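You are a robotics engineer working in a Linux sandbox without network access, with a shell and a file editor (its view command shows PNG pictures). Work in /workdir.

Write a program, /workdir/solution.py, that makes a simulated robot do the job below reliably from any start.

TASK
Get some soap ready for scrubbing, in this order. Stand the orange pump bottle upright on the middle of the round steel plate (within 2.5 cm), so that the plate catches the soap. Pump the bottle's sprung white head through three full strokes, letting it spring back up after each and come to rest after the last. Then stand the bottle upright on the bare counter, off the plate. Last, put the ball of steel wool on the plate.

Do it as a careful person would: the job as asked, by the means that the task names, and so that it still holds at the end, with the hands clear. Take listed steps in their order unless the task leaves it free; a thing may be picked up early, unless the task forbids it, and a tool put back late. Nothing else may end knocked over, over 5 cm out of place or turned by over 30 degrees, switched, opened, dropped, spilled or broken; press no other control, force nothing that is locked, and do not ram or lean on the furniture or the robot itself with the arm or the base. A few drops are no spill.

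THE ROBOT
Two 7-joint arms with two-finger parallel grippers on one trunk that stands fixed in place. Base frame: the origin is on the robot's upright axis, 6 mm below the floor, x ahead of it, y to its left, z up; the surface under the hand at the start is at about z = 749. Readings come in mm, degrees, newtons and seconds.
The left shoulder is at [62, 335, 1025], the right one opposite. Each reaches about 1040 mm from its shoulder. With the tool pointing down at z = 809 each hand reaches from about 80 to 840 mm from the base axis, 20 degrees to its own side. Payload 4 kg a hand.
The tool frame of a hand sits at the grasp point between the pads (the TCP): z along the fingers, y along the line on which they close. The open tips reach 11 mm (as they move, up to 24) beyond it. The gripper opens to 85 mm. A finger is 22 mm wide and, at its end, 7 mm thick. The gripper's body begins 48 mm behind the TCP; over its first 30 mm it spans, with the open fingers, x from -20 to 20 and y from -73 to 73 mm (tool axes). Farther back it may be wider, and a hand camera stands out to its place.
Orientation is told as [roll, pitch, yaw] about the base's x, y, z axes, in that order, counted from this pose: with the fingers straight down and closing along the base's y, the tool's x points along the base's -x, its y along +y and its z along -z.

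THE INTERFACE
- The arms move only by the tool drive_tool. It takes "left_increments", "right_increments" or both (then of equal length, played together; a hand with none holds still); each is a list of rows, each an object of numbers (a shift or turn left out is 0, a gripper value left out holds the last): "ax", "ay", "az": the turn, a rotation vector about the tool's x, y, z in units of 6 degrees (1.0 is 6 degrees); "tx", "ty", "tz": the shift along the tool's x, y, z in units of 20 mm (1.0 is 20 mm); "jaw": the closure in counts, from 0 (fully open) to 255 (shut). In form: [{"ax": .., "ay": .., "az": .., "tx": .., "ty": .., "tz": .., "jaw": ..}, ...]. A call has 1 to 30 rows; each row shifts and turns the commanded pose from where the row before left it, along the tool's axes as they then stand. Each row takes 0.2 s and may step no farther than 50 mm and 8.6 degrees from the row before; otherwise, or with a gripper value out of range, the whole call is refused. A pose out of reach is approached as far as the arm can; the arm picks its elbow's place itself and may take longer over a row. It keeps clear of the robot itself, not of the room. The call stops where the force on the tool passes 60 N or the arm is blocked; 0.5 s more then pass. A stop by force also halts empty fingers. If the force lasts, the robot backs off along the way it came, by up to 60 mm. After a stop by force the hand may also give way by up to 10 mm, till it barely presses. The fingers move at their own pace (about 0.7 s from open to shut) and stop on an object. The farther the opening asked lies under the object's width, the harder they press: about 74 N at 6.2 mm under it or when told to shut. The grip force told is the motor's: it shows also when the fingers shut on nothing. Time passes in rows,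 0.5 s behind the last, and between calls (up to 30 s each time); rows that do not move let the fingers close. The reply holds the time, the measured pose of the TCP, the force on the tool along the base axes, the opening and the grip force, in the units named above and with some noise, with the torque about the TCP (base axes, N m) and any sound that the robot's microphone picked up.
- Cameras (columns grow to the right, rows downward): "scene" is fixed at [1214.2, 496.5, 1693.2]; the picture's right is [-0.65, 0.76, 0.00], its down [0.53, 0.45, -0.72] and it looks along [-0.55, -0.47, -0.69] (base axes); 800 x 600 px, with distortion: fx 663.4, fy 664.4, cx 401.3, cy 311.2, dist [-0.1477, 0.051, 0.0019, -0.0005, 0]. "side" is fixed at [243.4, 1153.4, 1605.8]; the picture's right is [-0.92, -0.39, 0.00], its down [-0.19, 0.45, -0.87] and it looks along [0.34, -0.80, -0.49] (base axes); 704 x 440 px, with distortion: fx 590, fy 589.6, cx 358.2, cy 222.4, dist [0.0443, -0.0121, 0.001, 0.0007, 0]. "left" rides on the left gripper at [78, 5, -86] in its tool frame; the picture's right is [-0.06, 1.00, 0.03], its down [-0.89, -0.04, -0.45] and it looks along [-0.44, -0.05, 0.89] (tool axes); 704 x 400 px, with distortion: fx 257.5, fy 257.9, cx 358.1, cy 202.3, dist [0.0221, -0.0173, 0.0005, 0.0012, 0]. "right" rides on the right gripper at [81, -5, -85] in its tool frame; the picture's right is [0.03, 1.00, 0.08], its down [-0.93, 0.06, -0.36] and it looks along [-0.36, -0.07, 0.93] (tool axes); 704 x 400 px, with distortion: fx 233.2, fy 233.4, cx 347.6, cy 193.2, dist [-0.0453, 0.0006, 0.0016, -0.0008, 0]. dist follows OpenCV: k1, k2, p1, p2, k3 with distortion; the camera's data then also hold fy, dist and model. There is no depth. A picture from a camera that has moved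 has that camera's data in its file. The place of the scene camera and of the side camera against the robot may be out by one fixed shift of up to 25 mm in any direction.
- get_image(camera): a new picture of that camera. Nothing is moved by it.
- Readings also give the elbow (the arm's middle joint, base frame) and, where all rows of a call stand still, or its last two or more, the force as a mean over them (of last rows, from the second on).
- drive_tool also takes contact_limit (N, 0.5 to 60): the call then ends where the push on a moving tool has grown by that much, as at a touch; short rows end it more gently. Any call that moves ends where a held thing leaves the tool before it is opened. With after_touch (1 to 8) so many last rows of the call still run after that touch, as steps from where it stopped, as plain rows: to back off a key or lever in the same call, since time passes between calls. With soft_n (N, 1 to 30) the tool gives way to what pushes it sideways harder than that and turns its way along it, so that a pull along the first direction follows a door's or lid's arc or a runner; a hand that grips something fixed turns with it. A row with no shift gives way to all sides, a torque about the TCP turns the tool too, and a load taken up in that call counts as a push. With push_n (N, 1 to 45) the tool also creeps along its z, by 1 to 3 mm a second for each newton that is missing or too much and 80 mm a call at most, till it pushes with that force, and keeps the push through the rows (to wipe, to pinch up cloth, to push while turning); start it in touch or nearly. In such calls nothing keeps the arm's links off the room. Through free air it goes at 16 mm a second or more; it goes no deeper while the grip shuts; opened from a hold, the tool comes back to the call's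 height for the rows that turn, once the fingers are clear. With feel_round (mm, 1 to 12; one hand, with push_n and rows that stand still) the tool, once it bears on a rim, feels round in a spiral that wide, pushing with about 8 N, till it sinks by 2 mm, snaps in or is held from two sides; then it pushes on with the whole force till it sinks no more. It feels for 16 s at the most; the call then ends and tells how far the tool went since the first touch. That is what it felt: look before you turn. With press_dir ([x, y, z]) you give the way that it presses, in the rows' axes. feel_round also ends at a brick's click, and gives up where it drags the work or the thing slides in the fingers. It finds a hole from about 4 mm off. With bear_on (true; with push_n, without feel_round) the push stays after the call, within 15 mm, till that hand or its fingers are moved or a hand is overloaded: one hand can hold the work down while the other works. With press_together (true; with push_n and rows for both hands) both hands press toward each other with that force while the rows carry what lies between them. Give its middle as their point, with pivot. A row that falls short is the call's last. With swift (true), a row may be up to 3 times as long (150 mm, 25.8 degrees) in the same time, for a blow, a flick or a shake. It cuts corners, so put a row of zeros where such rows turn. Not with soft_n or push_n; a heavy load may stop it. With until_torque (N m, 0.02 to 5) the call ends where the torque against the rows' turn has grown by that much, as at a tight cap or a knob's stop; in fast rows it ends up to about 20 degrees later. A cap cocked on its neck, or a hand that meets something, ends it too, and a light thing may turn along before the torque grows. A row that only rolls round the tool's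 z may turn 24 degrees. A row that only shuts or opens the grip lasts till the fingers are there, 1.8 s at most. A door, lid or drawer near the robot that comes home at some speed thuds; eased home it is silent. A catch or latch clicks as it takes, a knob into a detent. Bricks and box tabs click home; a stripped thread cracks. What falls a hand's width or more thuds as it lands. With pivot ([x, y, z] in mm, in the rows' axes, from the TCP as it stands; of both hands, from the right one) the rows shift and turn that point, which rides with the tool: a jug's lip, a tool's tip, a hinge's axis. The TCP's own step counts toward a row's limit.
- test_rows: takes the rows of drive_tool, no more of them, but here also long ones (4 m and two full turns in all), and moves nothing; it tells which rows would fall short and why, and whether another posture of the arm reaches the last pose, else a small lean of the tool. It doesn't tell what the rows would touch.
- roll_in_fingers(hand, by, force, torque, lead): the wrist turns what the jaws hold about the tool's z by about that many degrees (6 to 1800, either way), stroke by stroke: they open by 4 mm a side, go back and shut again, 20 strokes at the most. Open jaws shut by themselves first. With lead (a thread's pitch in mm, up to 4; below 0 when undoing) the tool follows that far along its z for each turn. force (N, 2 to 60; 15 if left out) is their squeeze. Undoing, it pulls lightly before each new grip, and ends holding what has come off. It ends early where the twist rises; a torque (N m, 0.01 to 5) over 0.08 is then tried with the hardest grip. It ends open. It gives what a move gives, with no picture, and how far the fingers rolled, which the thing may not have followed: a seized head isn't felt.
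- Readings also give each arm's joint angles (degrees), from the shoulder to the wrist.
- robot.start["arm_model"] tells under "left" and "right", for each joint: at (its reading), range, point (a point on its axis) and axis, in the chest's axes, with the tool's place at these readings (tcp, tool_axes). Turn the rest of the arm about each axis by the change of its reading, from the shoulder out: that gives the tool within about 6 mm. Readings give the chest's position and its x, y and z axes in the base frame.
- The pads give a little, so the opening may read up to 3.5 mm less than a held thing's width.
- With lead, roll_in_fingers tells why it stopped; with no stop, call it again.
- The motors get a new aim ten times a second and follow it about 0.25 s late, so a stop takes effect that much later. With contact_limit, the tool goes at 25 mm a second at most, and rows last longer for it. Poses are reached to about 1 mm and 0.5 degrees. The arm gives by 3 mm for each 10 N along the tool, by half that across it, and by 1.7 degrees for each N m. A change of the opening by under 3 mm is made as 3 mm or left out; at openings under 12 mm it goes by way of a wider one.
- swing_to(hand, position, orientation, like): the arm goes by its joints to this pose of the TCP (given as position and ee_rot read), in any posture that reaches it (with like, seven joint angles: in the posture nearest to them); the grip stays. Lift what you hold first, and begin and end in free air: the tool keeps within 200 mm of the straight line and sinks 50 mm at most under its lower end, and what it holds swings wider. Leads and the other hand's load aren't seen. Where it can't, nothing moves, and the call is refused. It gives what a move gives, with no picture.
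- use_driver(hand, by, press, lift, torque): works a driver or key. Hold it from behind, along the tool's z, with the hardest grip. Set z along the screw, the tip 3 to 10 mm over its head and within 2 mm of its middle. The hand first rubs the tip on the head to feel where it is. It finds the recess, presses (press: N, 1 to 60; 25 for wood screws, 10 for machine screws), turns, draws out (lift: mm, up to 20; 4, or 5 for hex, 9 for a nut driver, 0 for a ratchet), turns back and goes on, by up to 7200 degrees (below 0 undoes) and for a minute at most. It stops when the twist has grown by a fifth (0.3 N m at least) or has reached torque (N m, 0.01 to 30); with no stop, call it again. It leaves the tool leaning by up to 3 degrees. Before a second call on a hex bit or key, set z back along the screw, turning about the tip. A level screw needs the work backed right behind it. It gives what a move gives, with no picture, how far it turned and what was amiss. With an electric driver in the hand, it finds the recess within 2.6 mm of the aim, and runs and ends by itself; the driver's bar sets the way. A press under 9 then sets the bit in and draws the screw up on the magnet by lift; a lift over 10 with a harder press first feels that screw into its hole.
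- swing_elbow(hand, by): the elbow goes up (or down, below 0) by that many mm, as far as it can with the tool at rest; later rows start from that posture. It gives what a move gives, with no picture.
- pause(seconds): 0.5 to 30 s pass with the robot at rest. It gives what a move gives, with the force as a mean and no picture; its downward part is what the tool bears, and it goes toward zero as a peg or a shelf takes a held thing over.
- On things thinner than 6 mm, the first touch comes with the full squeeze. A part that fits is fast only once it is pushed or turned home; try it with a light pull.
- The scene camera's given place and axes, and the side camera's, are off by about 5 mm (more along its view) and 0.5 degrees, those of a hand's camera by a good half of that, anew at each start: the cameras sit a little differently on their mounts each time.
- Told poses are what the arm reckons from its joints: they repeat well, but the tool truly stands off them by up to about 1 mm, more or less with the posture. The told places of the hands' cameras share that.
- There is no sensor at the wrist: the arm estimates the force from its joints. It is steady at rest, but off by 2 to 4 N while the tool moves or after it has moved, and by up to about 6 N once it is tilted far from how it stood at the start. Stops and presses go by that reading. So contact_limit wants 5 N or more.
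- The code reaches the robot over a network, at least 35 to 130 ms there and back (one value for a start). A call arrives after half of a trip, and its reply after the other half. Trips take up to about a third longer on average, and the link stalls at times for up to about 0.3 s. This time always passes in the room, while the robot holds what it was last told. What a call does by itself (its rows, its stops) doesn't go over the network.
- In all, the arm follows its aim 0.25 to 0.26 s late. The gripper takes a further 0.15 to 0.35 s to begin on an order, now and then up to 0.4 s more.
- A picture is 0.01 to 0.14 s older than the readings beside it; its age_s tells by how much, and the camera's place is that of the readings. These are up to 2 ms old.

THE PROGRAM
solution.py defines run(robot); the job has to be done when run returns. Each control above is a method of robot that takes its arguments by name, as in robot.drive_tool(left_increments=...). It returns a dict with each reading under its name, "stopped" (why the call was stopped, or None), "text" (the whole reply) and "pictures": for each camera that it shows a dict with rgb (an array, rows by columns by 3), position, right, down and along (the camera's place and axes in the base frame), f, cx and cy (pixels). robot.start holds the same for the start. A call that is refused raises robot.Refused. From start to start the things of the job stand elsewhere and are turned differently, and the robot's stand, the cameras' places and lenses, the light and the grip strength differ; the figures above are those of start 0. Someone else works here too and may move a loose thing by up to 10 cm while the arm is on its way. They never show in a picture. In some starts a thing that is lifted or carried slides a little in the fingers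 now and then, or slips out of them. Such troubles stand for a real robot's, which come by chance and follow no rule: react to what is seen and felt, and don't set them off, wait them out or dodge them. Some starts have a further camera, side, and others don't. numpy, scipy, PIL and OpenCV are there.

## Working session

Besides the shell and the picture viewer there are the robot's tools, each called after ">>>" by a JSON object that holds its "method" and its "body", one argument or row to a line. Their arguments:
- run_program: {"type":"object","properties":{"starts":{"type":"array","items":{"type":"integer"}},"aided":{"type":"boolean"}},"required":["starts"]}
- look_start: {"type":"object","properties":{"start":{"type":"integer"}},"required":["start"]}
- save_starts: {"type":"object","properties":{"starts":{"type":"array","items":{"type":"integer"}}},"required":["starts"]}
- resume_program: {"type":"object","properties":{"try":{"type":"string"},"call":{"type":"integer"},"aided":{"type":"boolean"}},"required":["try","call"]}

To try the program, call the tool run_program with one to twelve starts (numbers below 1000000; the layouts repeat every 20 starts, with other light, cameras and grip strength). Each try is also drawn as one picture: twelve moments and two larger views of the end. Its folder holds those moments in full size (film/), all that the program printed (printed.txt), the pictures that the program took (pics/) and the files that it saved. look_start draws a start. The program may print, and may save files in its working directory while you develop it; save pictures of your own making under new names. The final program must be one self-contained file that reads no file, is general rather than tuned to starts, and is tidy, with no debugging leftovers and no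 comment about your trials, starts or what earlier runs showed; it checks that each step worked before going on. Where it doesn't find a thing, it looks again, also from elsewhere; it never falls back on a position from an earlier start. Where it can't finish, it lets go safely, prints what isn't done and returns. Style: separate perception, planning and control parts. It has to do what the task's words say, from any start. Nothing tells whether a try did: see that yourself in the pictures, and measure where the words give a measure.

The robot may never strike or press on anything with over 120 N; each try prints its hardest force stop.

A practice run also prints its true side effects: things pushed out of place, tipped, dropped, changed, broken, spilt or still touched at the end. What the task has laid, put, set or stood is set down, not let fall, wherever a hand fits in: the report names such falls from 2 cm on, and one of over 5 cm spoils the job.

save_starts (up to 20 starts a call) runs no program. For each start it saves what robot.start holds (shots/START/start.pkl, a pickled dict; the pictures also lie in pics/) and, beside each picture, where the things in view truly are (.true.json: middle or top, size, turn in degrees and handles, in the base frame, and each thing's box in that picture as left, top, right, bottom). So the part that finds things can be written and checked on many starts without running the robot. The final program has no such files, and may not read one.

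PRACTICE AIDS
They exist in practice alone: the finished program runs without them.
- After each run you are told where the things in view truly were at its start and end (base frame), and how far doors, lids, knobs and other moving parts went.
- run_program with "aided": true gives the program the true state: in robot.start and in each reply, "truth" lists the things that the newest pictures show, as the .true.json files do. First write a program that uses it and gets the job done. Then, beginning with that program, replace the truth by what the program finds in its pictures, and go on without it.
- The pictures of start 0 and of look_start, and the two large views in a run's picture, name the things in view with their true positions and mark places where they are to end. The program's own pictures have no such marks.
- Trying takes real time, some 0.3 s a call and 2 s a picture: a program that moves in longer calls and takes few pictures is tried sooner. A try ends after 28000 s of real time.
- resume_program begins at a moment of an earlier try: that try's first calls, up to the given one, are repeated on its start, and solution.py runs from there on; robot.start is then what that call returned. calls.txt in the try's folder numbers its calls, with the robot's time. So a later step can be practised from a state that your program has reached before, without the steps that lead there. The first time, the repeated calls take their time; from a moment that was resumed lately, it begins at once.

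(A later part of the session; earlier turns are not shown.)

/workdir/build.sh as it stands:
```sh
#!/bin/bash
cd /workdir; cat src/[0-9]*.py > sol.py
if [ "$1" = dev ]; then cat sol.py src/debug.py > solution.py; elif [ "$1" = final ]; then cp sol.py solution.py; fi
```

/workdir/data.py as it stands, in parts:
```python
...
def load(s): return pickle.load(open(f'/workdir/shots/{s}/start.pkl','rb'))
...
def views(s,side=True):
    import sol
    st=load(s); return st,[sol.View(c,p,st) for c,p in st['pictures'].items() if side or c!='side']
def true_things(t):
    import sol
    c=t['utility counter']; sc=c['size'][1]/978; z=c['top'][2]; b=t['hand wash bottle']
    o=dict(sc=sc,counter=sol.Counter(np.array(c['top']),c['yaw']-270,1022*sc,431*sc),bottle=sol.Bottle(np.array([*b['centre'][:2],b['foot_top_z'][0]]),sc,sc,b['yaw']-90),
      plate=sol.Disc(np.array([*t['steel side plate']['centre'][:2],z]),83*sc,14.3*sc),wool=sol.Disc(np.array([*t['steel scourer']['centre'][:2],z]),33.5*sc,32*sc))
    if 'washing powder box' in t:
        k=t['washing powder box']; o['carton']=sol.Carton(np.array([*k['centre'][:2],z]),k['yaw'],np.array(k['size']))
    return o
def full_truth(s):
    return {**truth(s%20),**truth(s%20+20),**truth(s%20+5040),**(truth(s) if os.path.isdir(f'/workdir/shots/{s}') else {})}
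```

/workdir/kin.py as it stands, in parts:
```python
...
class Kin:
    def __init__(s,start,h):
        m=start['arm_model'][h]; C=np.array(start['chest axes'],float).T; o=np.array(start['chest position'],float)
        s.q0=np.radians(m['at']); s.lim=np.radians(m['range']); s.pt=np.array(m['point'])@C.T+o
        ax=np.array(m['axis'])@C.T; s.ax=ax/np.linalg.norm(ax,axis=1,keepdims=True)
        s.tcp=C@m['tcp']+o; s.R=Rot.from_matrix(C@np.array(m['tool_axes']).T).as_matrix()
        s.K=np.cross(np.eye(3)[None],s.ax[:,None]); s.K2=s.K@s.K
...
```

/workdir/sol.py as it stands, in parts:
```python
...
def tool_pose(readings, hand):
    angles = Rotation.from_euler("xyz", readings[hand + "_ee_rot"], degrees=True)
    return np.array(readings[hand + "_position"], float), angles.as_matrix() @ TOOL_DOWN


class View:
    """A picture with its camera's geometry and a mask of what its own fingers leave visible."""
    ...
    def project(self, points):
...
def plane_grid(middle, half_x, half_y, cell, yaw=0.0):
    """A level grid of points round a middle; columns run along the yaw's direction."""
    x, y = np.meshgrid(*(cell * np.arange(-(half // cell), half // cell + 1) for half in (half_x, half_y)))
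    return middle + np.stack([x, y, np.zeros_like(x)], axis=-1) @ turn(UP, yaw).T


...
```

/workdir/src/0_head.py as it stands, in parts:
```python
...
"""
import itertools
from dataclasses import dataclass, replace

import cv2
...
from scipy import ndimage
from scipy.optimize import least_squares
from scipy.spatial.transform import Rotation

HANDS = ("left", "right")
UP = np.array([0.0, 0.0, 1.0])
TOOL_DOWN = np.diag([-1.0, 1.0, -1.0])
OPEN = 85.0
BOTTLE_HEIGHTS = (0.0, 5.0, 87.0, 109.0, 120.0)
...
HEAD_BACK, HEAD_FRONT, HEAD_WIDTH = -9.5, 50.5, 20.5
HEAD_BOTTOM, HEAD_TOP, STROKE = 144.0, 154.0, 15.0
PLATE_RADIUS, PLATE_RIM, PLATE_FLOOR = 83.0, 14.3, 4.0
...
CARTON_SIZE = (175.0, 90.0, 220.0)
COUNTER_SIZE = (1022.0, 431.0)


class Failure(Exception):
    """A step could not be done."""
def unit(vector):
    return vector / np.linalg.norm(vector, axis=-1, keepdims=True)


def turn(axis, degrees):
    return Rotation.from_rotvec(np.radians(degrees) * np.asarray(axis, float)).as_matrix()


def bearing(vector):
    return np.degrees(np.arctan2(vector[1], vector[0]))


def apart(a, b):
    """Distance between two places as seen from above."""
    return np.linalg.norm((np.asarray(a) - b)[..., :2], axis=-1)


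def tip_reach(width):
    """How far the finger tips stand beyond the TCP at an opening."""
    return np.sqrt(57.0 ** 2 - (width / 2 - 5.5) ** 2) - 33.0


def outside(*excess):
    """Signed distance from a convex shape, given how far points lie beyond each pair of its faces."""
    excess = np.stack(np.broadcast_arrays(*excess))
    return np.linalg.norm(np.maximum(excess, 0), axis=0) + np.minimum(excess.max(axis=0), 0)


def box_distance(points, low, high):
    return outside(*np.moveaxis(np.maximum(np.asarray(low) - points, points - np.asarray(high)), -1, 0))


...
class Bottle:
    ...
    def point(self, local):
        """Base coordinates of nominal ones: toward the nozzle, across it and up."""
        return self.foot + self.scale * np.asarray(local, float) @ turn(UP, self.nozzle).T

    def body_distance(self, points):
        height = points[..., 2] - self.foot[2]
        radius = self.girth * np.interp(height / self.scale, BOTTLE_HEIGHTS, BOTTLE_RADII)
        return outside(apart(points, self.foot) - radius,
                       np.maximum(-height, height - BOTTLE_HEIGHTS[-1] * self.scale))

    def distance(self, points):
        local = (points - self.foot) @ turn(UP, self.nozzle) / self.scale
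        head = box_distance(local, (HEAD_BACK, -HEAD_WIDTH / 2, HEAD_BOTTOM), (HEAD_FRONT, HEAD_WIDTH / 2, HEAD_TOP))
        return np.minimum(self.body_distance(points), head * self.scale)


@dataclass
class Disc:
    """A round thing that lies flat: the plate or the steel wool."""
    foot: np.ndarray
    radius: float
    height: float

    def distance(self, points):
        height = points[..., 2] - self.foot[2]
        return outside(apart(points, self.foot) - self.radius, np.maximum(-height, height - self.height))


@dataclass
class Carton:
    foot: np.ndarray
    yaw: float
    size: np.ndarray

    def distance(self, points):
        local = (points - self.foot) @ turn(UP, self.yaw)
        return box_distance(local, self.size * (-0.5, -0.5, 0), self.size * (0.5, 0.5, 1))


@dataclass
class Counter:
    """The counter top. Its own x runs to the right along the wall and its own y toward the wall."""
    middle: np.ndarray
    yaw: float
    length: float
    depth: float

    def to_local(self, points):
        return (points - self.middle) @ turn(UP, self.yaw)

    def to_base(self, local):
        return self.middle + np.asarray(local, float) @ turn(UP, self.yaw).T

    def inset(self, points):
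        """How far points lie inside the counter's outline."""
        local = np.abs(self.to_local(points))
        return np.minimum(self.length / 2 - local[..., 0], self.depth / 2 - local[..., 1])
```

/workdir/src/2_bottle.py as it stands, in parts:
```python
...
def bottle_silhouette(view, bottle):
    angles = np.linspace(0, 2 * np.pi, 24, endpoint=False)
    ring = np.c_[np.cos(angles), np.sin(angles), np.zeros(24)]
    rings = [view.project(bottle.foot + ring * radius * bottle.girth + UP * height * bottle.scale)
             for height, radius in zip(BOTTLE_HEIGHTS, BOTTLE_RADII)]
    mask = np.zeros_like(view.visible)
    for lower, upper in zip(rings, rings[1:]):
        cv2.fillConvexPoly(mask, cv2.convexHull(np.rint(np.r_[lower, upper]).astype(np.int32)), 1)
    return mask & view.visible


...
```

```bash
cd /workdir && python - <<'E'
import re
p='src/0_head.py'; s=open(p).read()
s=s.replace("from scipy.optimize import least_squares\n","from scipy.optimize import least_squares\nfrom scipy.sparse.csgraph import dijkstra\n")
s=s.replace('''def turn(axis, degrees):
    return Rotation.from_rotvec(np.radians(degrees) * np.asarray(axis, float)).as_matrix()
''','''def turn(axis, degrees):
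    return Rotation.from_rotvec(np.multiply.outer(np.radians(degrees), axis)).as_matrix()
''')
s=s.replace('''def outside(*excess):''','''def from_segment(points, start, end):
    """Distance of points from a line segment as seen from above."""
    along = (end - start) * (1, 1, 0)
    share = np.clip((points - start) @ along / (along @ along + 1e-9), 0, 1)
    return apart(points, start + share[..., None] * along)


def circle(radius, count):
    angles = np.linspace(0, 2 * np.pi, count, endpoint=False)
    return radius * np.c_[np.cos(angles), np.sin(angles), np.zeros(count)]


def outside(*excess):''')
s=s.replace('''    def body_distance(self, points):''','''    def extremes(self):
        rim = circle(self.radius / self.scale, 8)
        return self.point(np.r_[rim, rim + UP * BOTTLE_HEIGHTS[2], [(HEAD_FRONT, 0, HEAD_TOP)]])

    def body_distance(self, points):''')
s=s.replace('''    height: float

    def distance''','''    height: float

    def extremes(self):
        return self.foot + circle(self.radius, 8)

    def distance''')
s=s.rstrip()+'''

    def distance(self, points):
        return outside(-self.inset(points), points[..., 2] - self.middle[2])

    def room_distance(self, points):
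        """Distance from the wall and its sockets, and from the unsurveyed room beside the counter."""
        x, y, z = np.moveaxis(self.to_local(points), -1, 0)
        wall = self.depth / 2 - y
        sockets = outside(wall - 35, 0.28 * self.length - x, z - 0.5 * self.depth)
        beyond_right = outside(0.53 * self.length - x, 0.14 * (0.6 * self.length - x) - y)
        before_left = outside(x + 0.22 * self.length, y + 0.68 * self.depth)
        return np.min([wall, sockets, beyond_right, before_left, x + self.length / 2], axis=0)


@dataclass
class Clutter:
    """Whatever else lies on the counter, as a map of the distance from it."""
    counter: Counter
    cell: float
    gaps: np.ndarray

    def gap(self, points):
        x, y, _ = np.moveaxis(self.counter.to_local(points) / self.cell, -1, 0)
        rows, columns = self.gaps.shape
        return ndimage.map_coordinates(self.gaps, [y + rows // 2, x + columns // 2], order=1, mode="nearest")

    def distance(self, points):
        return outside(self.gap(points), points[..., 2] - self.counter.middle[2] - CLUTTER_HEIGHT)


@dataclass
class Scene:
    counter: Counter
    bottle: Bottle
    plate: Disc = None
    wool: Disc = None
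    carton: Carton = None
    clutter: Clutter = None

    def distance(self, points, without=()):
        """Distance from all that is known, but for the things named."""
        things = [thing for name, thing in vars(self).items() if thing is not None and name not in without]
        distances = [thing.distance(points) for thing in things] + [self.counter.room_distance(points)]
        if self.clutter is None:
            distances.append(self.counter.distance(points - UP * UNSEEN_HEIGHT))
        return np.min(distances, axis=0)

    def resting(self, place):
        """Where a thing's foot comes to rest at a place: on the plate's floor or on the counter."""
        on_plate = self.plate is not None and apart(place, self.plate.foot) < self.plate.radius
        return np.r_[place[:2], self.counter.middle[2] + PLATE_FLOOR * on_plate]


'''
s=s.replace("COUNTER_SIZE = (1022.0, 431.0)\n","COUNTER_SIZE = (1030.0, 431.0)\nCLUTTER_HEIGHT, UNSEEN_HEIGHT = 48.0, 280.0\n")
s=s.replace("UP = np.array([0.0, 0.0, 1.0])","AHEAD, ACROSS, UP = np.eye(3)")
open(p,'w').write(s)
p='src/2_bottle.py'; s=open(p).read()
s=s.replace('''    angles = np.linspace(0, 2 * np.pi, 24, endpoint=False)
    ring = np.c_[np.cos(angles), np.sin(angles), np.zeros(24)]
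    rings = [view.project(bottle.foot + ring * radius * bottle.girth + UP * height * bottle.scale)''','''    rings = [view.project(bottle.foot + circle(radius * bottle.girth, 24) + UP * height * bottle.scale)''')
open(p,'w').write(s)
E
sed -i 's/1022\*sc/1030*sc/' data.py
cat > src/5_arm.py <<'E'
# ---------------------------------------------------------------------------------------------
# Planning
# ---------------------------------------------------------------------------------------------

def shortfall(value, wanted, step):
    """A cost that is zero where a value is as large as wanted and one where it is a step short."""
    return (np.maximum(wanted - value, 0) / step) ** 2


def hand_spheres(width):
    """Spheres (x, y, z, radius) that cover the hand in its own frame; the first six are the pads."""
    gap, tip = width / 2, tip_reach(width)
    paired = ((6, gap + 3, tip - 6, 6), (-6, gap + 3, tip - 6, 6), (0, gap + 3, tip - 28, 12),
              (0, gap + 12, tip - 52, 19), (0, 43 + gap / 4, -65, 20), (55, 25, -147, 30))
    single = [(82, 0, -99, 30), (-45, 0, -100, 22)] + [(0, 0, -z, 41) for z in range(88, 280, 42)]
    return np.array([(x, side * y, z, radius) for x, y, z, radius in paired for side in (-1, 1)] + single)


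class Arm:
    """One arm's kinematics. Its methods work on stacks of postures, in radians."""

    def __init__(self, hand, start):
        model = start["arm_model"][hand]
        chest, axes = np.array(start["chest position"], float), np.array(start["chest axes"], float)
        self.zero = np.radians(model["at"])
        self.lowest, self.highest = np.radians(model["range"]).T
        self.points = chest + np.vstack([model["point"], model["tcp"]]) @ axes
        self.axes = unit(np.array(model["axis"]) @ axes)
        self.tool = Rotation.from_matrix((np.array(model["tool_axes"]) @ axes).T).as_matrix()
        self.shoulder = self.points[1]
        position, rotation = tool_pose(start, hand)
        camera = View(hand, start["pictures"][hand], start)
        self.eye = (camera.origin - position) @ rotation
        self.gaze = unit(camera.axes[2] - 0.2 * camera.axes[1]) @ rotation

    def chain(self, joints):
        """The places of the joints and the TCP, the joints' axes and the tool's rotation."""
        rotation = np.broadcast_to(np.eye(3), joints.shape[:-1] + (3, 3))
        points, axes = [np.broadcast_to(self.points[0], joints.shape[:-1] + (3,))], []
        for axis, link, angle in zip(self.axes, np.diff(self.points, axis=0), np.moveaxis(joints - self.zero, -1, 0)):
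            cross, angle = np.cross(np.eye(3), axis), angle[..., None, None]
            axes.append(rotation @ axis)
            rotation = rotation @ (np.eye(3) + np.sin(angle) * cross + (1 - np.cos(angle)) * (cross @ cross))
            points.append(points[-1] + rotation @ link)
        return np.stack(points, axis=-2), np.stack(axes, axis=-2), rotation @ self.tool

    def pose(self, joints):
        points, _, rotation = self.chain(joints)
        return points[..., -1, :], rotation

    def solve(self, positions, rotations, joints, rounds):
        """Move postures the least way toward poses, as the robot does; also tell which arrive."""
        for _ in range(rounds):
            points, axes, tool = self.chain(joints)
            twist = Rotation.from_matrix(rotations @ tool.swapaxes(1, 2)).as_rotvec()
            error = np.c_[positions - points[:, -1], 300 * twist]
            effect = np.concatenate([np.cross(axes, points[:, -1:] - points[:, :-1]), 300 * axes], axis=2)
            step = (effect @ np.linalg.solve(effect.swapaxes(1, 2) @ effect + 100 * np.eye(6), error[..., None]))[..., 0]
            joints = joints + step / np.maximum(1, np.abs(step).max(axis=1, keepdims=True) / 0.35)
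        return joints, np.linalg.norm(error, axis=1) < 3

    def postures(self, positions, rotations, lean):
        """Elbow-up postures for poses, the elbow leaning to one side by about so many radians."""
        wrist = positions - np.linalg.norm(self.points[-1] - self.points[5]) * rotations[..., 2] - self.shoulder
        joints = np.outer(lean, (1, 0, -1.4, 0, 0, 0, 0)) + np.radians((0, 35, 0, 75, 0, 55, 0))
        joints[:, 0] += self.axes[0, 2] * np.arctan2(wrist[:, 1], wrist[:, 0])
        roll = self.pose(joints)[1].swapaxes(1, 2) @ rotations
        joints[:, 6] = np.arctan2(roll[:, 1, 0] - roll[:, 0, 1], roll[:, 0, 0] + roll[:, 1, 1])
        return (self.solve(positions, rotations, joints, 12)[0] + np.pi) % (2 * np.pi) - np.pi

    def rests(self):
        """Postures with the hand drawn up near the shoulder."""
        return np.radians([(swivel, *fold) for swivel in (-60, -30, 0, 30, 55)
                           for fold in ((0, 0, 75, 0, 100, 0), (-18, 0, 88, 0, 108, 0))])

    def spheres(self, joints, width):
        """Centres and radii of spheres that cover the hand, the forearm and the upper arm, in this order."""
        points, _, rotation = self.chain(joints)
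        hand = hand_spheres(width)
        shares = np.array([(0, 0, 4), (0, 1, 3), (0, 2, 2), (0, 3, 1), (0, 4, 0), (1, 3, 0), (2, 2, 0), (3, 1, 0)]) / 4
        centres = [points[..., -1:, :] + hand[:, :3] @ rotation.swapaxes(-1, -2), shares @ points[..., (1, 3, 5), :]]
        return np.concatenate(centres, axis=-2), np.r_[hand[:, 3], 65, 58, 58, 62, 85, 68, 62, 62]

    def strain(self, joints):
        """A cost for coming near the joints' stops or a straight wrist."""
        room = np.degrees(np.minimum(joints - self.lowest, self.highest - joints)).min(axis=-1)
        cost = shortfall(room, 22, 8) + shortfall(np.abs(np.degrees(joints[..., 5])), 18, 6)
        return np.where(room > 3, cost, np.inf)


E
cat > src/6_plan.py <<'E'
@dataclass
class Reach:
    """One way to bring a hand to a pose: along the tool's axis, from a posture that stands off it."""
    position: np.ndarray
    rotation: np.ndarray
    cost: float
    opening: float = 0.0
    span: float = 0.0
    hand: str = None
    joints: np.ndarray = None


@dataclass
class Route:
    """A carried thing's way: the places of its foot, and how far it has turned at each."""
    feet: np.ndarray
    turns: np.ndarray
    cost: float

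    def poses(self, offset, rotation):
        """The tool's poses, from its offset to the foot and its rotation at the start."""
        return self.feet + self.turns @ offset, self.turns @ rotation


def leaning(heading, tilt, roll=0.0):
    """The tool pointing down and tilted toward a heading; without roll, its camera is on the far side."""
    return turn(UP, heading) @ turn(ACROSS, -tilt) @ turn(UP, 180 + roll) @ TOOL_DOWN


def bottle_grips(bottle):
    """Grips on two flat faces of the pump's head, clear above the neck."""
    height = max((HEAD_BOTTOM + HEAD_TOP) / 2, BOTTLE_HEIGHTS[-1] + 35 / bottle.scale)
    across = (0, 2.0, 0.0, 62.0, HEAD_WIDTH)
    lengthwise = (90, (HEAD_BACK + HEAD_FRONT) / 2, 6.0, OPEN, HEAD_FRONT - HEAD_BACK)
    return [Reach(bottle.point((ahead, 0, height)), leaning(bottle.nozzle + heading, tilt, roll),
                  cost + (tilt / 35) ** 2, opening, span * bottle.scale)
            for heading, ahead, cost, opening, span in (across, lengthwise)
            for tilt in range(-50, 51, 10) for roll in (0, 180)]


def wool_grips(wool):
    """Grips round the wool with both finger tips just off the surface under it."""
    span = WOOL_SQUEEZE * 2 * wool.radius
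    return [Reach(wool.foot + UP * (tip_reach(span) * np.cos(np.radians(tilt)) + 11 * np.sin(np.radians(abs(tilt))) + 3),
                  leaning(heading, tilt), (tilt / 35) ** 2, OPEN, span)
            for heading in range(0, 360, 15) for tilt in (-30, -15, 0, 15, 30, 40, 50, 60, 66)]


def pump_presses(bottle):
    """Poses in which the lowest part of the shut finger tips just meets the head over its stem."""
    presses = []
    for heading, tilt in itertools.product(range(0, 360, 20), (-20, 0, 15, 25, 35, 45)):
        rotation = leaning(heading, tilt)
        tip = rotation @ (-9 * np.sign(tilt), 0, tip_reach(0))
        presses.append(Reach(bottle.point((2, 0, HEAD_TOP)) - tip, rotation, (tilt / 22) ** 2))
    return presses


class Planner:
    """Chooses motions that keep the arms clear of the scene and of each other."""

    def __init__(self, arms, scene, joints, widths):
        self.arms, self.scene, self.joints, self.widths = arms, scene, joints, widths

    def clearance(self, hand, joints, width, touching=()):
        """The least distance of an arm from the scene and the trunk; the pads may touch the things named."""
        centres, radii = self.arms[hand].spheres(joints, width)
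        gaps = np.concatenate([self.scene.distance(centres[..., :6, :], touching) + 8,
                               self.scene.distance(centres[..., 6:, :])], axis=-1) - radii
        left, right = (self.arms[side].points[0] for side in HANDS)
        far = centres[..., :-4, :]
        trunk = [outside(apart(far, arm.shoulder) - 60, far[..., 2] - arm.shoulder[2] - 60) for arm in self.arms.values()]
        trunk.append(box_distance(far, right - (250, 100, 100), left + (80, 100, 0)))
        return np.minimum(gaps.min(axis=-1), (np.min(trunk, axis=0) - radii[:-4]).min(axis=-1))

    def arm_gap(self, hand, joints, other_joints):
        """For each posture of one arm, its least distance from some postures of the other."""
        centres, radii = self.arms[hand].spheres(joints, OPEN)
        gaps = [np.linalg.norm(centres[..., None, :] - others, axis=-1) - radii - radii[:, None]
                for others in self.arms[other_hand(hand)].spheres(np.atleast_2d(other_joints), OPEN)[0]]
        return np.min(gaps, axis=(0, -1, -2))

    def follow(self, hand, joints, positions, rotations, width, touching):
        """The cost of leading each of some postures through its own row of poses."""
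        arm, cost = self.arms[hand], np.zeros(len(joints))
        joints = joints.copy()
        for step in range(positions.shape[1]):
            alive = np.flatnonzero(np.isfinite(cost))
            if len(alive):
                joints[alive], arrived = arm.solve(positions[alive, step], rotations[alive, step], joints[alive], 5)
                gap = self.clearance(hand, joints[alive], width, touching)
                here = arm.strain(joints[alive]) + shortfall(gap, 32, 8)
                cost[alive] = np.where(arrived & (gap > 2), np.maximum(cost[alive], here), np.inf)
        return cost

    def reaches(self, options, standoff, touching=()):
        """Those options that an arm can carry out, each with its hand and posture, the cheapest first."""
        found = []
        for hand, opening in itertools.product(HANDS, {option.opening for option in options}):
            arm, now = self.arms[hand], self.joints[hand]
            chosen = [option for option in options if option.opening == opening and option.hand in (None, hand)]
            leans, chosen = np.repeat((0, -0.5, 0.5, np.nan), len(chosen)), chosen * 4
            rotations = np.array([option.rotation for option in chosen])
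            positions = np.array([[option.position - back * option.rotation[:, 2] for back in np.linspace(standoff, 0, 3)]
                                  for option in chosen])
            joints = arm.postures(positions[:, 0], rotations, np.nan_to_num(leans))
            kept = np.isnan(leans)
            joints[kept] = arm.solve(positions[kept, 0], rotations[kept], np.tile(now, (kept.sum(), 1)), 6)[0]
            costs = self.follow(hand, joints, positions, np.stack([rotations] * 3, axis=1), opening, touching)
            costs += np.tanh(2 * np.linalg.norm(joints - now, axis=1)) + 0.3 * (joints[:, 2] ** 2 + joints[:, 4] ** 2)
            costs[np.linalg.norm(arm.pose(joints)[0] - positions[:, 0], axis=1) > 3] = np.inf
            found += [replace(option, cost=option.cost + cost, hand=hand, joints=posture)
                      for option, cost, posture in zip(chosen, costs, joints) if np.isfinite(cost)]
        return sorted(found, key=lambda reach: reach.cost)

    def viewpoint(self, target, distance):
        """A pose from which a hand's camera looks down on a place, its picture lying along the counter."""
        options = []
        for (hand, arm), tilt, roll in itertools.product(self.arms.items(), range(0, 76, 15), range(-90, 91, 15)):
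            rotation = leaning(bearing(target - arm.shoulder), tilt, roll)
            gaze = rotation @ arm.gaze
            askew = rotation[:, 1] @ turn(UP, self.scene.counter.yaw)
            options += [Reach(target - farther * distance * gaze - rotation @ arm.eye, rotation,
                              12 * (1 + gaze[2]) + 6 * (1 - askew[0] ** 2) + 8 * farther, hand=hand)
                        for farther in (1, 1.2, 1.5)]
        return cheapest(self.reaches(options, 0), "no hand can look there")

    def press(self):
        return cheapest(self.reaches(pump_presses(self.scene.bottle), 60, ["bottle"]), "the pump is out of reach")

    def routes(self, name, goal):
        """For each amount of turning, the best way for a thing to a goal: low, short and over the counter."""
        thing, routes = getattr(self.scene, name), []
        start = self.scene.resting(thing.foot)
        shares = np.r_[0, np.linspace(0, 1, 7), 1]
        aloft = np.r_[0, np.ones(7), 0]
        aside = np.cross(UP, goal - start) / max(apart(goal, start), 150)
        shapes = np.array(list(itertools.product((0, -50, 50, -100, 100, -170, 170), (CARRY_HEIGHT, 75))))
        feet = np.array([start + np.outer(shares, goal - start) + np.outer(4 * shares * (1 - shares), bow * aside)
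                         + np.outer(aloft, lift * UP) for bow, lift in shapes])
        detour = np.abs(shapes[:, 0]) / 120 + (shapes[:, 1] - CARRY_HEIGHT) / 12
        detour += shortfall(self.scene.counter.inset(feet[:, 2:-2]), 55, 20).max(axis=1)
        for angle in range(-150, 151, 25):
            turns = turn(UP, angle * shares)
            points = feet[:, :, None] + (thing.extremes() - thing.foot) @ turns.swapaxes(1, 2)
            gaps = self.scene.distance(points[:, 2:-1], (name, "counter")).min(axis=2)
            costs = detour + shortfall(gaps, 22, 6).sum(axis=1) + (angle / 110) ** 2
            routes.append(Route(feet[np.argmin(costs)], turns, costs.min()))
        return routes

    def carries(self, name, grips, goals):
        """The grips from which a thing can be carried to a goal and left there, each with its route."""
        foot, found = getattr(self.scene, name).foot, []
        routes = [replace(route, cost=route.cost + cost) for goal, cost in goals for route in self.routes(name, goal)]
        for grip in grips:
            arm = self.arms[grip.hand]
            positions, rotations = map(np.array, zip(*(route.poses(grip.position - foot, grip.rotation) for route in routes)))
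            positions = np.concatenate([positions[:, 1:], positions[:, -1:] - STANDOFF * rotations[:, -1:, :, 2]], axis=1)
            rotations = np.concatenate([rotations[:, 1:], rotations[:, -1:]], axis=1)
            joints = arm.solve(grip.position, grip.rotation, grip.joints[None], 8)[0].repeat(len(routes), axis=0)
            costs = self.follow(grip.hand, joints, positions, rotations, grip.opening, (name, "counter", "plate"))
            found += [(grip.cost + route.cost + cost, grip, route) for route, cost in zip(routes, costs) if np.isfinite(cost)]
        return [item[1:] for item in sorted(found, key=lambda item: item[0])]

    def pick(self, name, goals):
        thing = getattr(self.scene, name)
        options = bottle_grips(thing) if name == "bottle" else wool_grips(thing)
        grips = self.reaches(options, STANDOFF, (name, "counter") + ("plate",) * (name == "bottle"))
        distinct = {(grip.hand, grip.rotation.tobytes()): grip for grip in reversed(grips)}
        grips = sorted(distinct.values(), key=lambda grip: grip.cost)[:60]
        return cheapest(self.carries(name, grips, goals), f"no arm can take the {name} to its place")[0]

    def carry(self, name, grip, goals):
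        held = replace(grip, joints=self.joints[grip.hand])
        return cheapest(self.carries(name, [held], goals), f"the arm cannot carry the {name} to its place")[1]

    def bare_places(self):
        """Some places for the bottle, with their costs: on bare counter and out of the wool's way."""
        scene, counter = self.scene, self.scene.counter
        grid = plane_grid(counter.middle, counter.length / 2, counter.depth / 2, 10, counter.yaw).reshape(-1, 3)
        room = np.minimum(scene.distance(grid + 5 * UP, ("bottle", "counter")), counter.inset(grid) - 15) - scene.bottle.radius
        shoulder = min((arm.shoulder for arm in self.arms.values()), key=lambda point: apart(point, scene.wool.foot))
        corners = (scene.wool.foot, scene.plate.foot, shoulder)
        aside = np.min([from_segment(grid, *ends) for ends in itertools.combinations(corners, 2)], axis=0)
        headroom = scene.distance(grid + UP * HEAD_TOP * scene.bottle.scale, ("bottle",))
        costs = shortfall(room, 50, 10) + shortfall(aside, 190, 40) + shortfall(headroom, 110, 20)
        costs = np.where(room > 10, costs + apart(grid, scene.bottle.foot) / 150, np.inf)
        places = []
        while len(places) < 4 and np.isfinite(costs.min()):
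            places.append((grid[np.argmin(costs)], costs.min()))
            costs[apart(grid, places[-1][0]) < 80] = np.inf
        if not places:
            raise Failure("there is no bare place for the bottle")
        return places

    def path(self, hand, goal, mind_other=True):
        """Postures that lead an arm to a goal by straight swings, beginning with its present one."""
        arm, ends = self.arms[hand], np.array([self.joints[hand], goal])
        positions, rotations = arm.pose(ends)
        inward = unit((arm.shoulder - positions) * (1, 1, 0))
        drawn = [arm.solve(positions + up * UP + back * inward, rotations, ends, 8)[0] for up, back in ((90, 70), (200, 110))]
        nodes = np.clip(np.vstack([ends, *drawn, arm.rests()]), arm.lowest + 0.02, arm.highest - 0.02)
        first, second = np.triu_indices(len(nodes), 1)
        sweeps = np.linspace(nodes[first], nodes[second], 14, axis=1)
        gaps = self.clearance(hand, sweeps, self.widths[hand])
        if mind_other:
            gaps = np.minimum(gaps, self.arm_gap(hand, sweeps, self.joints[other_hand(hand)]))
        lengths = np.linalg.norm((nodes[first] - nodes[second]) * (1, 1, 1, 1, 0.6, 0.6, 0.4), axis=1)
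        graph = np.zeros((len(nodes),) * 2)
        usable = gaps.min(axis=1) > min(0, gaps[0, 0] - 3)
        graph[first, second] = usable * (0.3 + lengths * (1 + shortfall(gaps, 50, 10).mean(axis=1)))
        before, order = dijkstra(graph, directed=False, indices=1, return_predecessors=True)[1], [0]
        while order[-1] != 1:
            order.append(before[order[-1]])
            if order[-1] < 0:
                raise Failure(f"the {hand} arm has no clear way")
        return nodes[order]

    def rest(self, hand, other_postures):
        """The resting posture that is farthest out of the way of the other arm's postures."""
        rests = self.arms[hand].rests()
        costs = shortfall(self.clearance(hand, rests, OPEN), 80, 15) + np.linalg.norm(rests - self.joints[hand], axis=1)
        return rests[np.argmin(costs + shortfall(self.arm_gap(hand, rests, other_postures), 160, 30))]

    def sweep(self, reach):
        """Postures that cover an arm's way to a pose."""
        path = self.path(reach.hand, reach.joints, mind_other=False)
        end = self.arms[reach.hand].solve(reach.position, reach.rotation, reach.joints[None], 8)[0]
        return np.vstack([*np.linspace(path[:-1], path[1:], 6)[1:], end])


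def other_hand(hand):
    return HANDS[1 - HANDS.index(hand)]


def cheapest(choices, complaint):
    if not choices:
        raise Failure(complaint)
    return choices[0]


E
sed -i 's/^CLUTTER_HEIGHT, UNSEEN_HEIGHT = 48.0, 280.0/CLUTTER_HEIGHT, UNSEEN_HEIGHT = 48.0, 280.0\n\nSTANDOFF, CARRY_HEIGHT, WOOL_SQUEEZE = 95.0, 40.0, 0.68/' src/0_head.py
./build.sh; cat > t_plan.py <<'E'
from data import *; import sol,time,sys
from dataclasses import replace
from multiprocessing import Pool
np.set_printoptions(precision=0,suppress=True,linewidth=200)
def tilt(R): return int(round(np.degrees(np.arccos(np.clip(-R[2,2],-1,1)))))
def f(s):
    st=load(s); T=true_things(full_truth(s)); c=T['counter']; out=f'{s}'; t0=time.time()
    arms={h:sol.Arm(h,st) for h in sol.HANDS}; J={h:np.radians(st[h+'_joint angles']) for h in sol.HANDS}
    sc=sol.Scene(c,T['bottle']); P=sol.Planner(arms,sc,J,{h:0 for h in J})
    def go(r,tag):
        nonlocal out
        o=sol.other_hand(r.hand); sw=P.sweep(r); m=''
        if P.arm_gap(o,J[o],sw)<80: q=P.rest(o,sw); m='*%d'%len(P.path(o,q)); J[o]=q
        p=P.path(r.hand,r.joints); J[r.hand]=r.joints
        out+=f' {tag}{r.hand[0]}{tilt(r.rotation)}/{r.cost:.0f}/{len(p)-1}{m}'+('L' if r.span>55 and tag in'BA' else '')
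    try:
        for x in (.3,0,-.3): go(P.viewpoint(c.to_base((x*c.length,0,0)),1.2*c.depth),'v')
        sc.plate,sc.wool,sc.carton=T['plate'],T['wool'],T.get('carton'); g=sol.plane_grid(c.middle,c.length/2,c.depth/2,5,c.yaw)
        k=full_truth(s)['lantern charging cradle']['centre']; sc.clutter=sol.Clutter(c,5,np.minimum(sol.apart(g,np.array(k))-65,c.to_local(g)[...,0]+290))
        go(P.pick('bottle',[(sc.resting(sc.plate.foot),0)]),'B'); r=P.pick('bottle',[(sc.resting(sc.plate.foot),0)]); ro=P.carry('bottle',r,[(sc.resting(sc.plate.foot),0)])
        a=sol.bearing(ro.turns[-1][:,0]); out+=f'({a:.0f},{ro.cost:.0f})'; sc.bottle=replace(sc.bottle,foot=ro.feet[-1],nozzle=sc.bottle.nozzle+a)
        go(P.press(),'P'); G=P.bare_places(); r=P.pick('bottle',G); go(r,'A'); ro=P.carry('bottle',r,G); a=sol.bearing(ro.turns[-1][:,0]); out+=f'({a:.0f},{ro.cost:.0f},{c.to_local(ro.feet[-1])[:2]})'
        sc.bottle=replace(sc.bottle,foot=ro.feet[-1],nozzle=sc.bottle.nozzle+a); G=[(sc.resting(sc.plate.foot),0)]; r=P.pick('wool',G); go(r,'W'); ro=P.carry('wool',r,G); out+=f'({sol.bearing(ro.turns[-1][:,0]):.0f},{ro.cost:.0f})'
    except sol.Failure as e: out+=f' FAIL {e}'
    return out+f' {time.time()-t0:.0f}s'
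for o in Pool(2).map(f,list(map(int,sys.argv[1:])) or range(20)): print(o)
E
export OMP_NUM_THREADS=1; python t_plan.py 2>&1 | tail -24
```

```text
0 vl30/9/1*2 vl30/9/1 vl30/10/1 Br0/1/1(0,0) Pr0/1/1 Ar0/1/1(0,2,[ 360. -110.]) Wl30/4/1(0,0) 7s
1 vl30/9/1*2 vl30/9/1 vl45/12/1 Br10/2/1(-25,0) Pr15/1/1 Ar10/2/1(0,3,[ 380. -110.]) Wr40/9/1(-50,0) 6s
2 vl30/10/1*2 vl30/9/1 vl45/12/1 Bl40/4/1(0,0) Pl15/1/1 Al20/2/1(0,1,[210. -30.]) Wl15/5/1(0,0) 5s
3 vl30/10/2*3 vl30/10/1 vl30/11/1 Bl10/2/1(0,0) Pl0/1/1 Al0/2/1(0,1,[260. -70.]) Wl15/6/1(0,0) 7s
4 vl30/10/2*2 vl30/9/1 vl30/10/1 Bl20/1/1(0,0) Pl0/1/1 Al0/0/1(0,1,[260. -80.]) Wl15/3/1(0,0) 7s
5 vr0/9/2 vr15/10/1 vl30/10/2 Bl0/1/2*2(0,0) FAIL the right arm has no clear way 4s
6 vl30/9/1*3 vl30/9/1 vl45/12/1 Bl10/2/1(0,0) Pl15/1/1 Al10/2/1(-25,1,[150. -30.]) Wl30/6/1(25,0) 6s
7 vl15/9/1*2 vl30/10/1 vl30/10/1 Br10/1/1(0,0) Pr0/1/1 Ar10/1/1(25,2,[ 350. -110.]) Wr15/3/1(0,0) 8s
8 vl30/10/2 vl30/10/1 vl30/11/1 Br10/2/1(-25,0) Pr15/1/1 Ar10/1/1(0,2,[ 370. -110.]) Wr15/3/1(0,0) 6s
9 vl15/9/2*3 vl15/9/1 vl30/11/1 Bl30/3/1(-50,0) Pl0/1/1 Al0/2/1(0,1,[230. -40.]) Wl15/5/2(0,0) 6s
10 vr30/11/1 vl45/11/1 vl45/12/1 Bl30/3/1(0,0) Pl25/2/1 Al30/3/1(-25,1,[160. -10.]) Wl50/10/1(25,0) 4s
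11 vl15/9/1*3 vl30/10/1 vl30/10/1 Bl10/1/1(25,0) Pl15/1/1 Al10/1/1(25,1,[150.  40.]) Wl15/3/1(0,0) 6s
12 vl30/10/1*3 vl30/10/1 vl45/12/1 Br20/3/1(0,0) Pl15/1/1 Ar20/3/1*2(0,1,[ 200. -100.]) Wl15/6/1*2(0,0) 7s
13 vl15/9/1*2 vl30/10/1 vl30/10/1 Bl0/1/1*2(0,0) Pl0/1/1 Al0/1/1(0,1,[ 300. -100.]) Wl15/3/1(0,0) 8s
14 vl15/9/2 vl15/9/1 vl30/11/1 Bl0/2/1*2(0,0) Pl0/1/1 Al0/2/1(0,1,[160.  30.]) Wl15/5/2(0,0) 8s
15 vl15/9/1*2 vl15/9/1 vl30/10/1 Br10/1/1(0,0) Pl0/1/1*2 Al0/1/1(0,1,[250. -90.]) Wl15/2/1(0,0) 7s
16 vl30/10/1*3 vl30/10/1 vl30/12/1 Bl20/2/1(0,0) Pr15/1/1*2 Ar20/2/1(0,1,[210. 110.]) Wl30/4/1*2(0,0) 6s
17 vl30/10/1*2 vl30/9/1 vl45/12/1 Bl10/2/1(0,0) Pl15/1/1 Al10/2/1(0,1,[ 270. -110.]) Wl15/6/1(0,0) 7s
18 vl30/9/1*2 vl30/9/1 vl45/12/1 Br10/1/1(0,0) Pr0/1/1 Ar40/10/2L(25,3,[-100.  120.]) Wr15/3/1*2(0,0) 7s
19 vl30/9/1*3 vl30/9/1 vl30/11/1 Br10/1/1(-75,0) Pr0/1/1*2 Ar0/1/1(0,2,[130. 110.]) Wl30/4/1*2(25,0) 6s
```

```bash
cd /workdir && ls src && wc -l src/*.py && sed -i 's/except sol.Failure as e: out+=f. FAIL {e}./except sol.Failure as e:\n        import traceback; out+=f" FAIL {e} "+str([f.name+str(f.lineno) for f in traceback.extract_tb(e.__traceback__)])+str({h:np.degrees(J[h]) for h in J})+str(P.arm_gap("left",J["left"],J["right"]))/' t_plan.py && OMP_NUM_THREADS=1 python t_plan.py 5
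```

```text
0_head.py
1_view.py
2_bottle.py
3_things.py
5_arm.py
6_plan.py
  214 src/0_head.py
  106 src/1_view.py
   66 src/2_bottle.py
  164 src/3_things.py
   90 src/5_arm.py
  241 src/6_plan.py
  881 total
5 vr0/9/2 vr15/10/1 vl30/10/2 Bl0/1/2*2(0,0) FAIL the right arm has no clear way ['f22', 'go13', 'path856']{'left': array([ 68.,  44.,   0.,  59.,  -0.,  77., -33.]), 'right': array([  0.,   0.,   0.,  75.,   0., 100.,   0.])}28.924442586751553 4s
```

```bash
cd /workdir && python - <<'E'
p='src/6_plan.py'; s=open(p).read()
a=s.index("    def rest(self, hand"); b=s.index("def other_hand")
s=s[:a]+'''    def retreat(self, hand, other_postures):
        """A path to the resting posture that is best out of the way of some postures of the other arm."""
        rests = self.arms[hand].rests()
        costs = shortfall(self.clearance(hand, rests, OPEN), 80, 15) + np.linalg.norm(rests - self.joints[hand], axis=1)
        for rest in rests[np.argsort(costs + shortfall(self.arm_gap(hand, rests, other_postures), 160, 30))[:5]]:
            with suppress(Failure):
                return self.path(hand, rest)
        return self.joints[hand][None]

    def make_way(self, reach):
        """A path that takes the other arm out of the way of a reach; it stays if it is clear already."""
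        path, other = self.path(reach.hand, reach.joints, mind_other=False), other_hand(reach.hand)
        end = self.arms[reach.hand].solve(reach.position, reach.rotation, reach.joints[None], 8)[0]
        swept = np.vstack([*np.linspace(path[:-1], path[1:], 6)[1:], end, *reach.onward])
        return self.joints[other][None] if self.arm_gap(other, self.joints[other], swept) > 70 else self.retreat(other, swept)


'''+s[b:]
s=s.replace("    joints: np.ndarray = None\n","    joints: np.ndarray = None\n    onward: tuple = ()\n")
s=s.replace('''            costs[np.linalg.norm(arm.pose''','''            costs += shortfall(apart(positions[:, -1], self.arms[other_hand(hand)].shoulder), 520, 100)
            costs[np.linalg.norm(arm.pose''')
s=s.replace('''        """The cost of leading each of some postures through its own row of poses."""
        arm, cost = self.arms[hand], np.zeros(len(joints))
        joints = joints.copy()
        for step in range(positions.shape[1]):
            alive = np.flatnonzero(np.isfinite(cost))
''','''        """Lead each of some postures through its own row of poses; give the costs and the postures passed."""
        arm, cost, passed = self.arms[hand], np.zeros(len(joints)), []
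        for step in range(positions.shape[1]):
            joints, alive = joints.copy(), np.flatnonzero(np.isfinite(cost))
            passed.append(joints)
''').replace("np.maximum(cost[alive], here), np.inf)\n        return cost\n","np.maximum(cost[alive], here), np.inf)\n        return cost, np.stack(passed, axis=1)\n")
s=s.replace("np.stack([rotations] * 3, axis=1), opening, touching)","np.stack([rotations] * 3, axis=1), opening, touching)[0]")
s=s.replace('''            costs = self.follow(grip.hand, joints, positions, rotations, grip.opening, (name, "counter", "plate"))
            found += [(grip.cost + route.cost + cost, grip, route) for route, cost in zip(routes, costs) if np.isfinite(cost)]''','''            costs, passed = self.follow(grip.hand, joints, positions, rotations, grip.opening, (name, "counter", "plate"))
            found += [(grip.cost + route.cost + cost, replace(grip, onward=tuple(postures)), route)
                      for route, cost, postures in zip(routes, costs, passed) if np.isfinite(cost)]''')
s=s.replace('''        shoulder = min((arm.shoulder for arm in self.arms.values()), key=lambda point: apart(point, scene.wool.foot))
        corners = (scene.wool.foot, scene.plate.foot, shoulder)
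        aside = np.min([from_segment(grid, *ends) for ends in itertools.combinations(corners, 2)], axis=0)
''','''        ends = np.array([scene.wool.foot, scene.plate.foot])
        shoulder = min((arm.shoulder for arm in self.arms.values()), key=lambda point: apart(point, ends).max())
        wrists = ends + 130 * unit((shoulder - ends) * (1, 1, 0))
        aside = np.min([from_segment(grid, *line) for line in (ends, wrists, *zip(ends, wrists))], axis=0)
''').replace("shortfall(aside, 190, 40)","shortfall(aside, 170, 35)").replace("len(places) < 4","len(places) < 5")
open(p,'w').write(s)
p='src/5_arm.py'; s=open(p).read()
s=s.replace("((0, 0, 75, 0, 100, 0), (-18, 0, 88, 0, 108, 0))","((0, 0, 75, 0, 100, 0), (-15, 0, 85, 0, 105, 0), (-10, 0, 62, 0, 108, 0))")
open(p,'w').write(s)
p='src/0_head.py'; s=open(p).read()
s=s.replace("import itertools\n","import itertools\nfrom contextlib import suppress\n")
open(p,'w').write(s)
p='t_plan.py'; s=open(p).read()
s=s.replace("sw=P.sweep(r); m=''","w=P.make_way(r); m='*'*(len(w)-1); J[o]=w[-1]").replace("        if P.arm_gap(o,J[o],sw)<80: q=P.rest(o,sw); m='*%d'%len(P.path(o,q)); J[o]=q\n","")
open(p,'w').write(s)
E
./build.sh; OMP_NUM_THREADS=1 python t_plan.py 1 3 5 12 18 19 23 5043
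```

```text
1 vr15/9/1 vl30/9/1 vl45/12/1 Br10/2/1(-25,0) Pr15/1/1 Ar10/2/1(0,2,[ 260. -110.]) Wr40/9/1(-50,0) 6s
3 vl30/10/2** vl30/10/1 vl30/11/1 Bl10/2/1(0,0) Pl0/1/1 Al0/2/1(0,1,[ 270. -120.]) Wl15/6/1(0,0) 7s
5 vr0/9/2 vr15/10/1 vl30/10/2 Br20/2/1*(-50,0) Pl0/1/1 Al0/1/1(0,1,[140. -40.]) Wl15/3/1(0,0) 8s
12 vr15/10/2 vl30/10/1 vl45/12/1 Br20/3/1(0,0) Pl15/1/1 Ar20/3/1*(0,1,[ 200. -110.]) Wl15/6/1*(0,0) 7s
18 vr15/10/1 vl30/10/1 vl45/12/1 Br10/1/1(0,0) Pr0/1/1 Ar10/1/1(0,2,[ 360. -120.]) Wr15/3/1(0,0) 7s
19 vr0/10/1 vl30/10/1 vl30/11/1 Br10/1/1**(75,0) Pr0/1/1 Ar0/1/1(0,1,[160.  60.]) Wl30/4/2*(25,0) 7s
23 vl30/10/2 vl30/9/1 vl30/11/1 Bl10/2/1*(0,0) Pl0/1/1 Al0/2/1(0,1,[ 270. -120.]) Wl15/6/1(0,0) 7s
5043 vl30/10/1 vl30/10/1 vl30/11/1 Bl10/2/1(0,0) Pl0/1/1 Al0/2/1(0,1,[ 270. -120.]) Wl15/6/1(0,0) 7s
```

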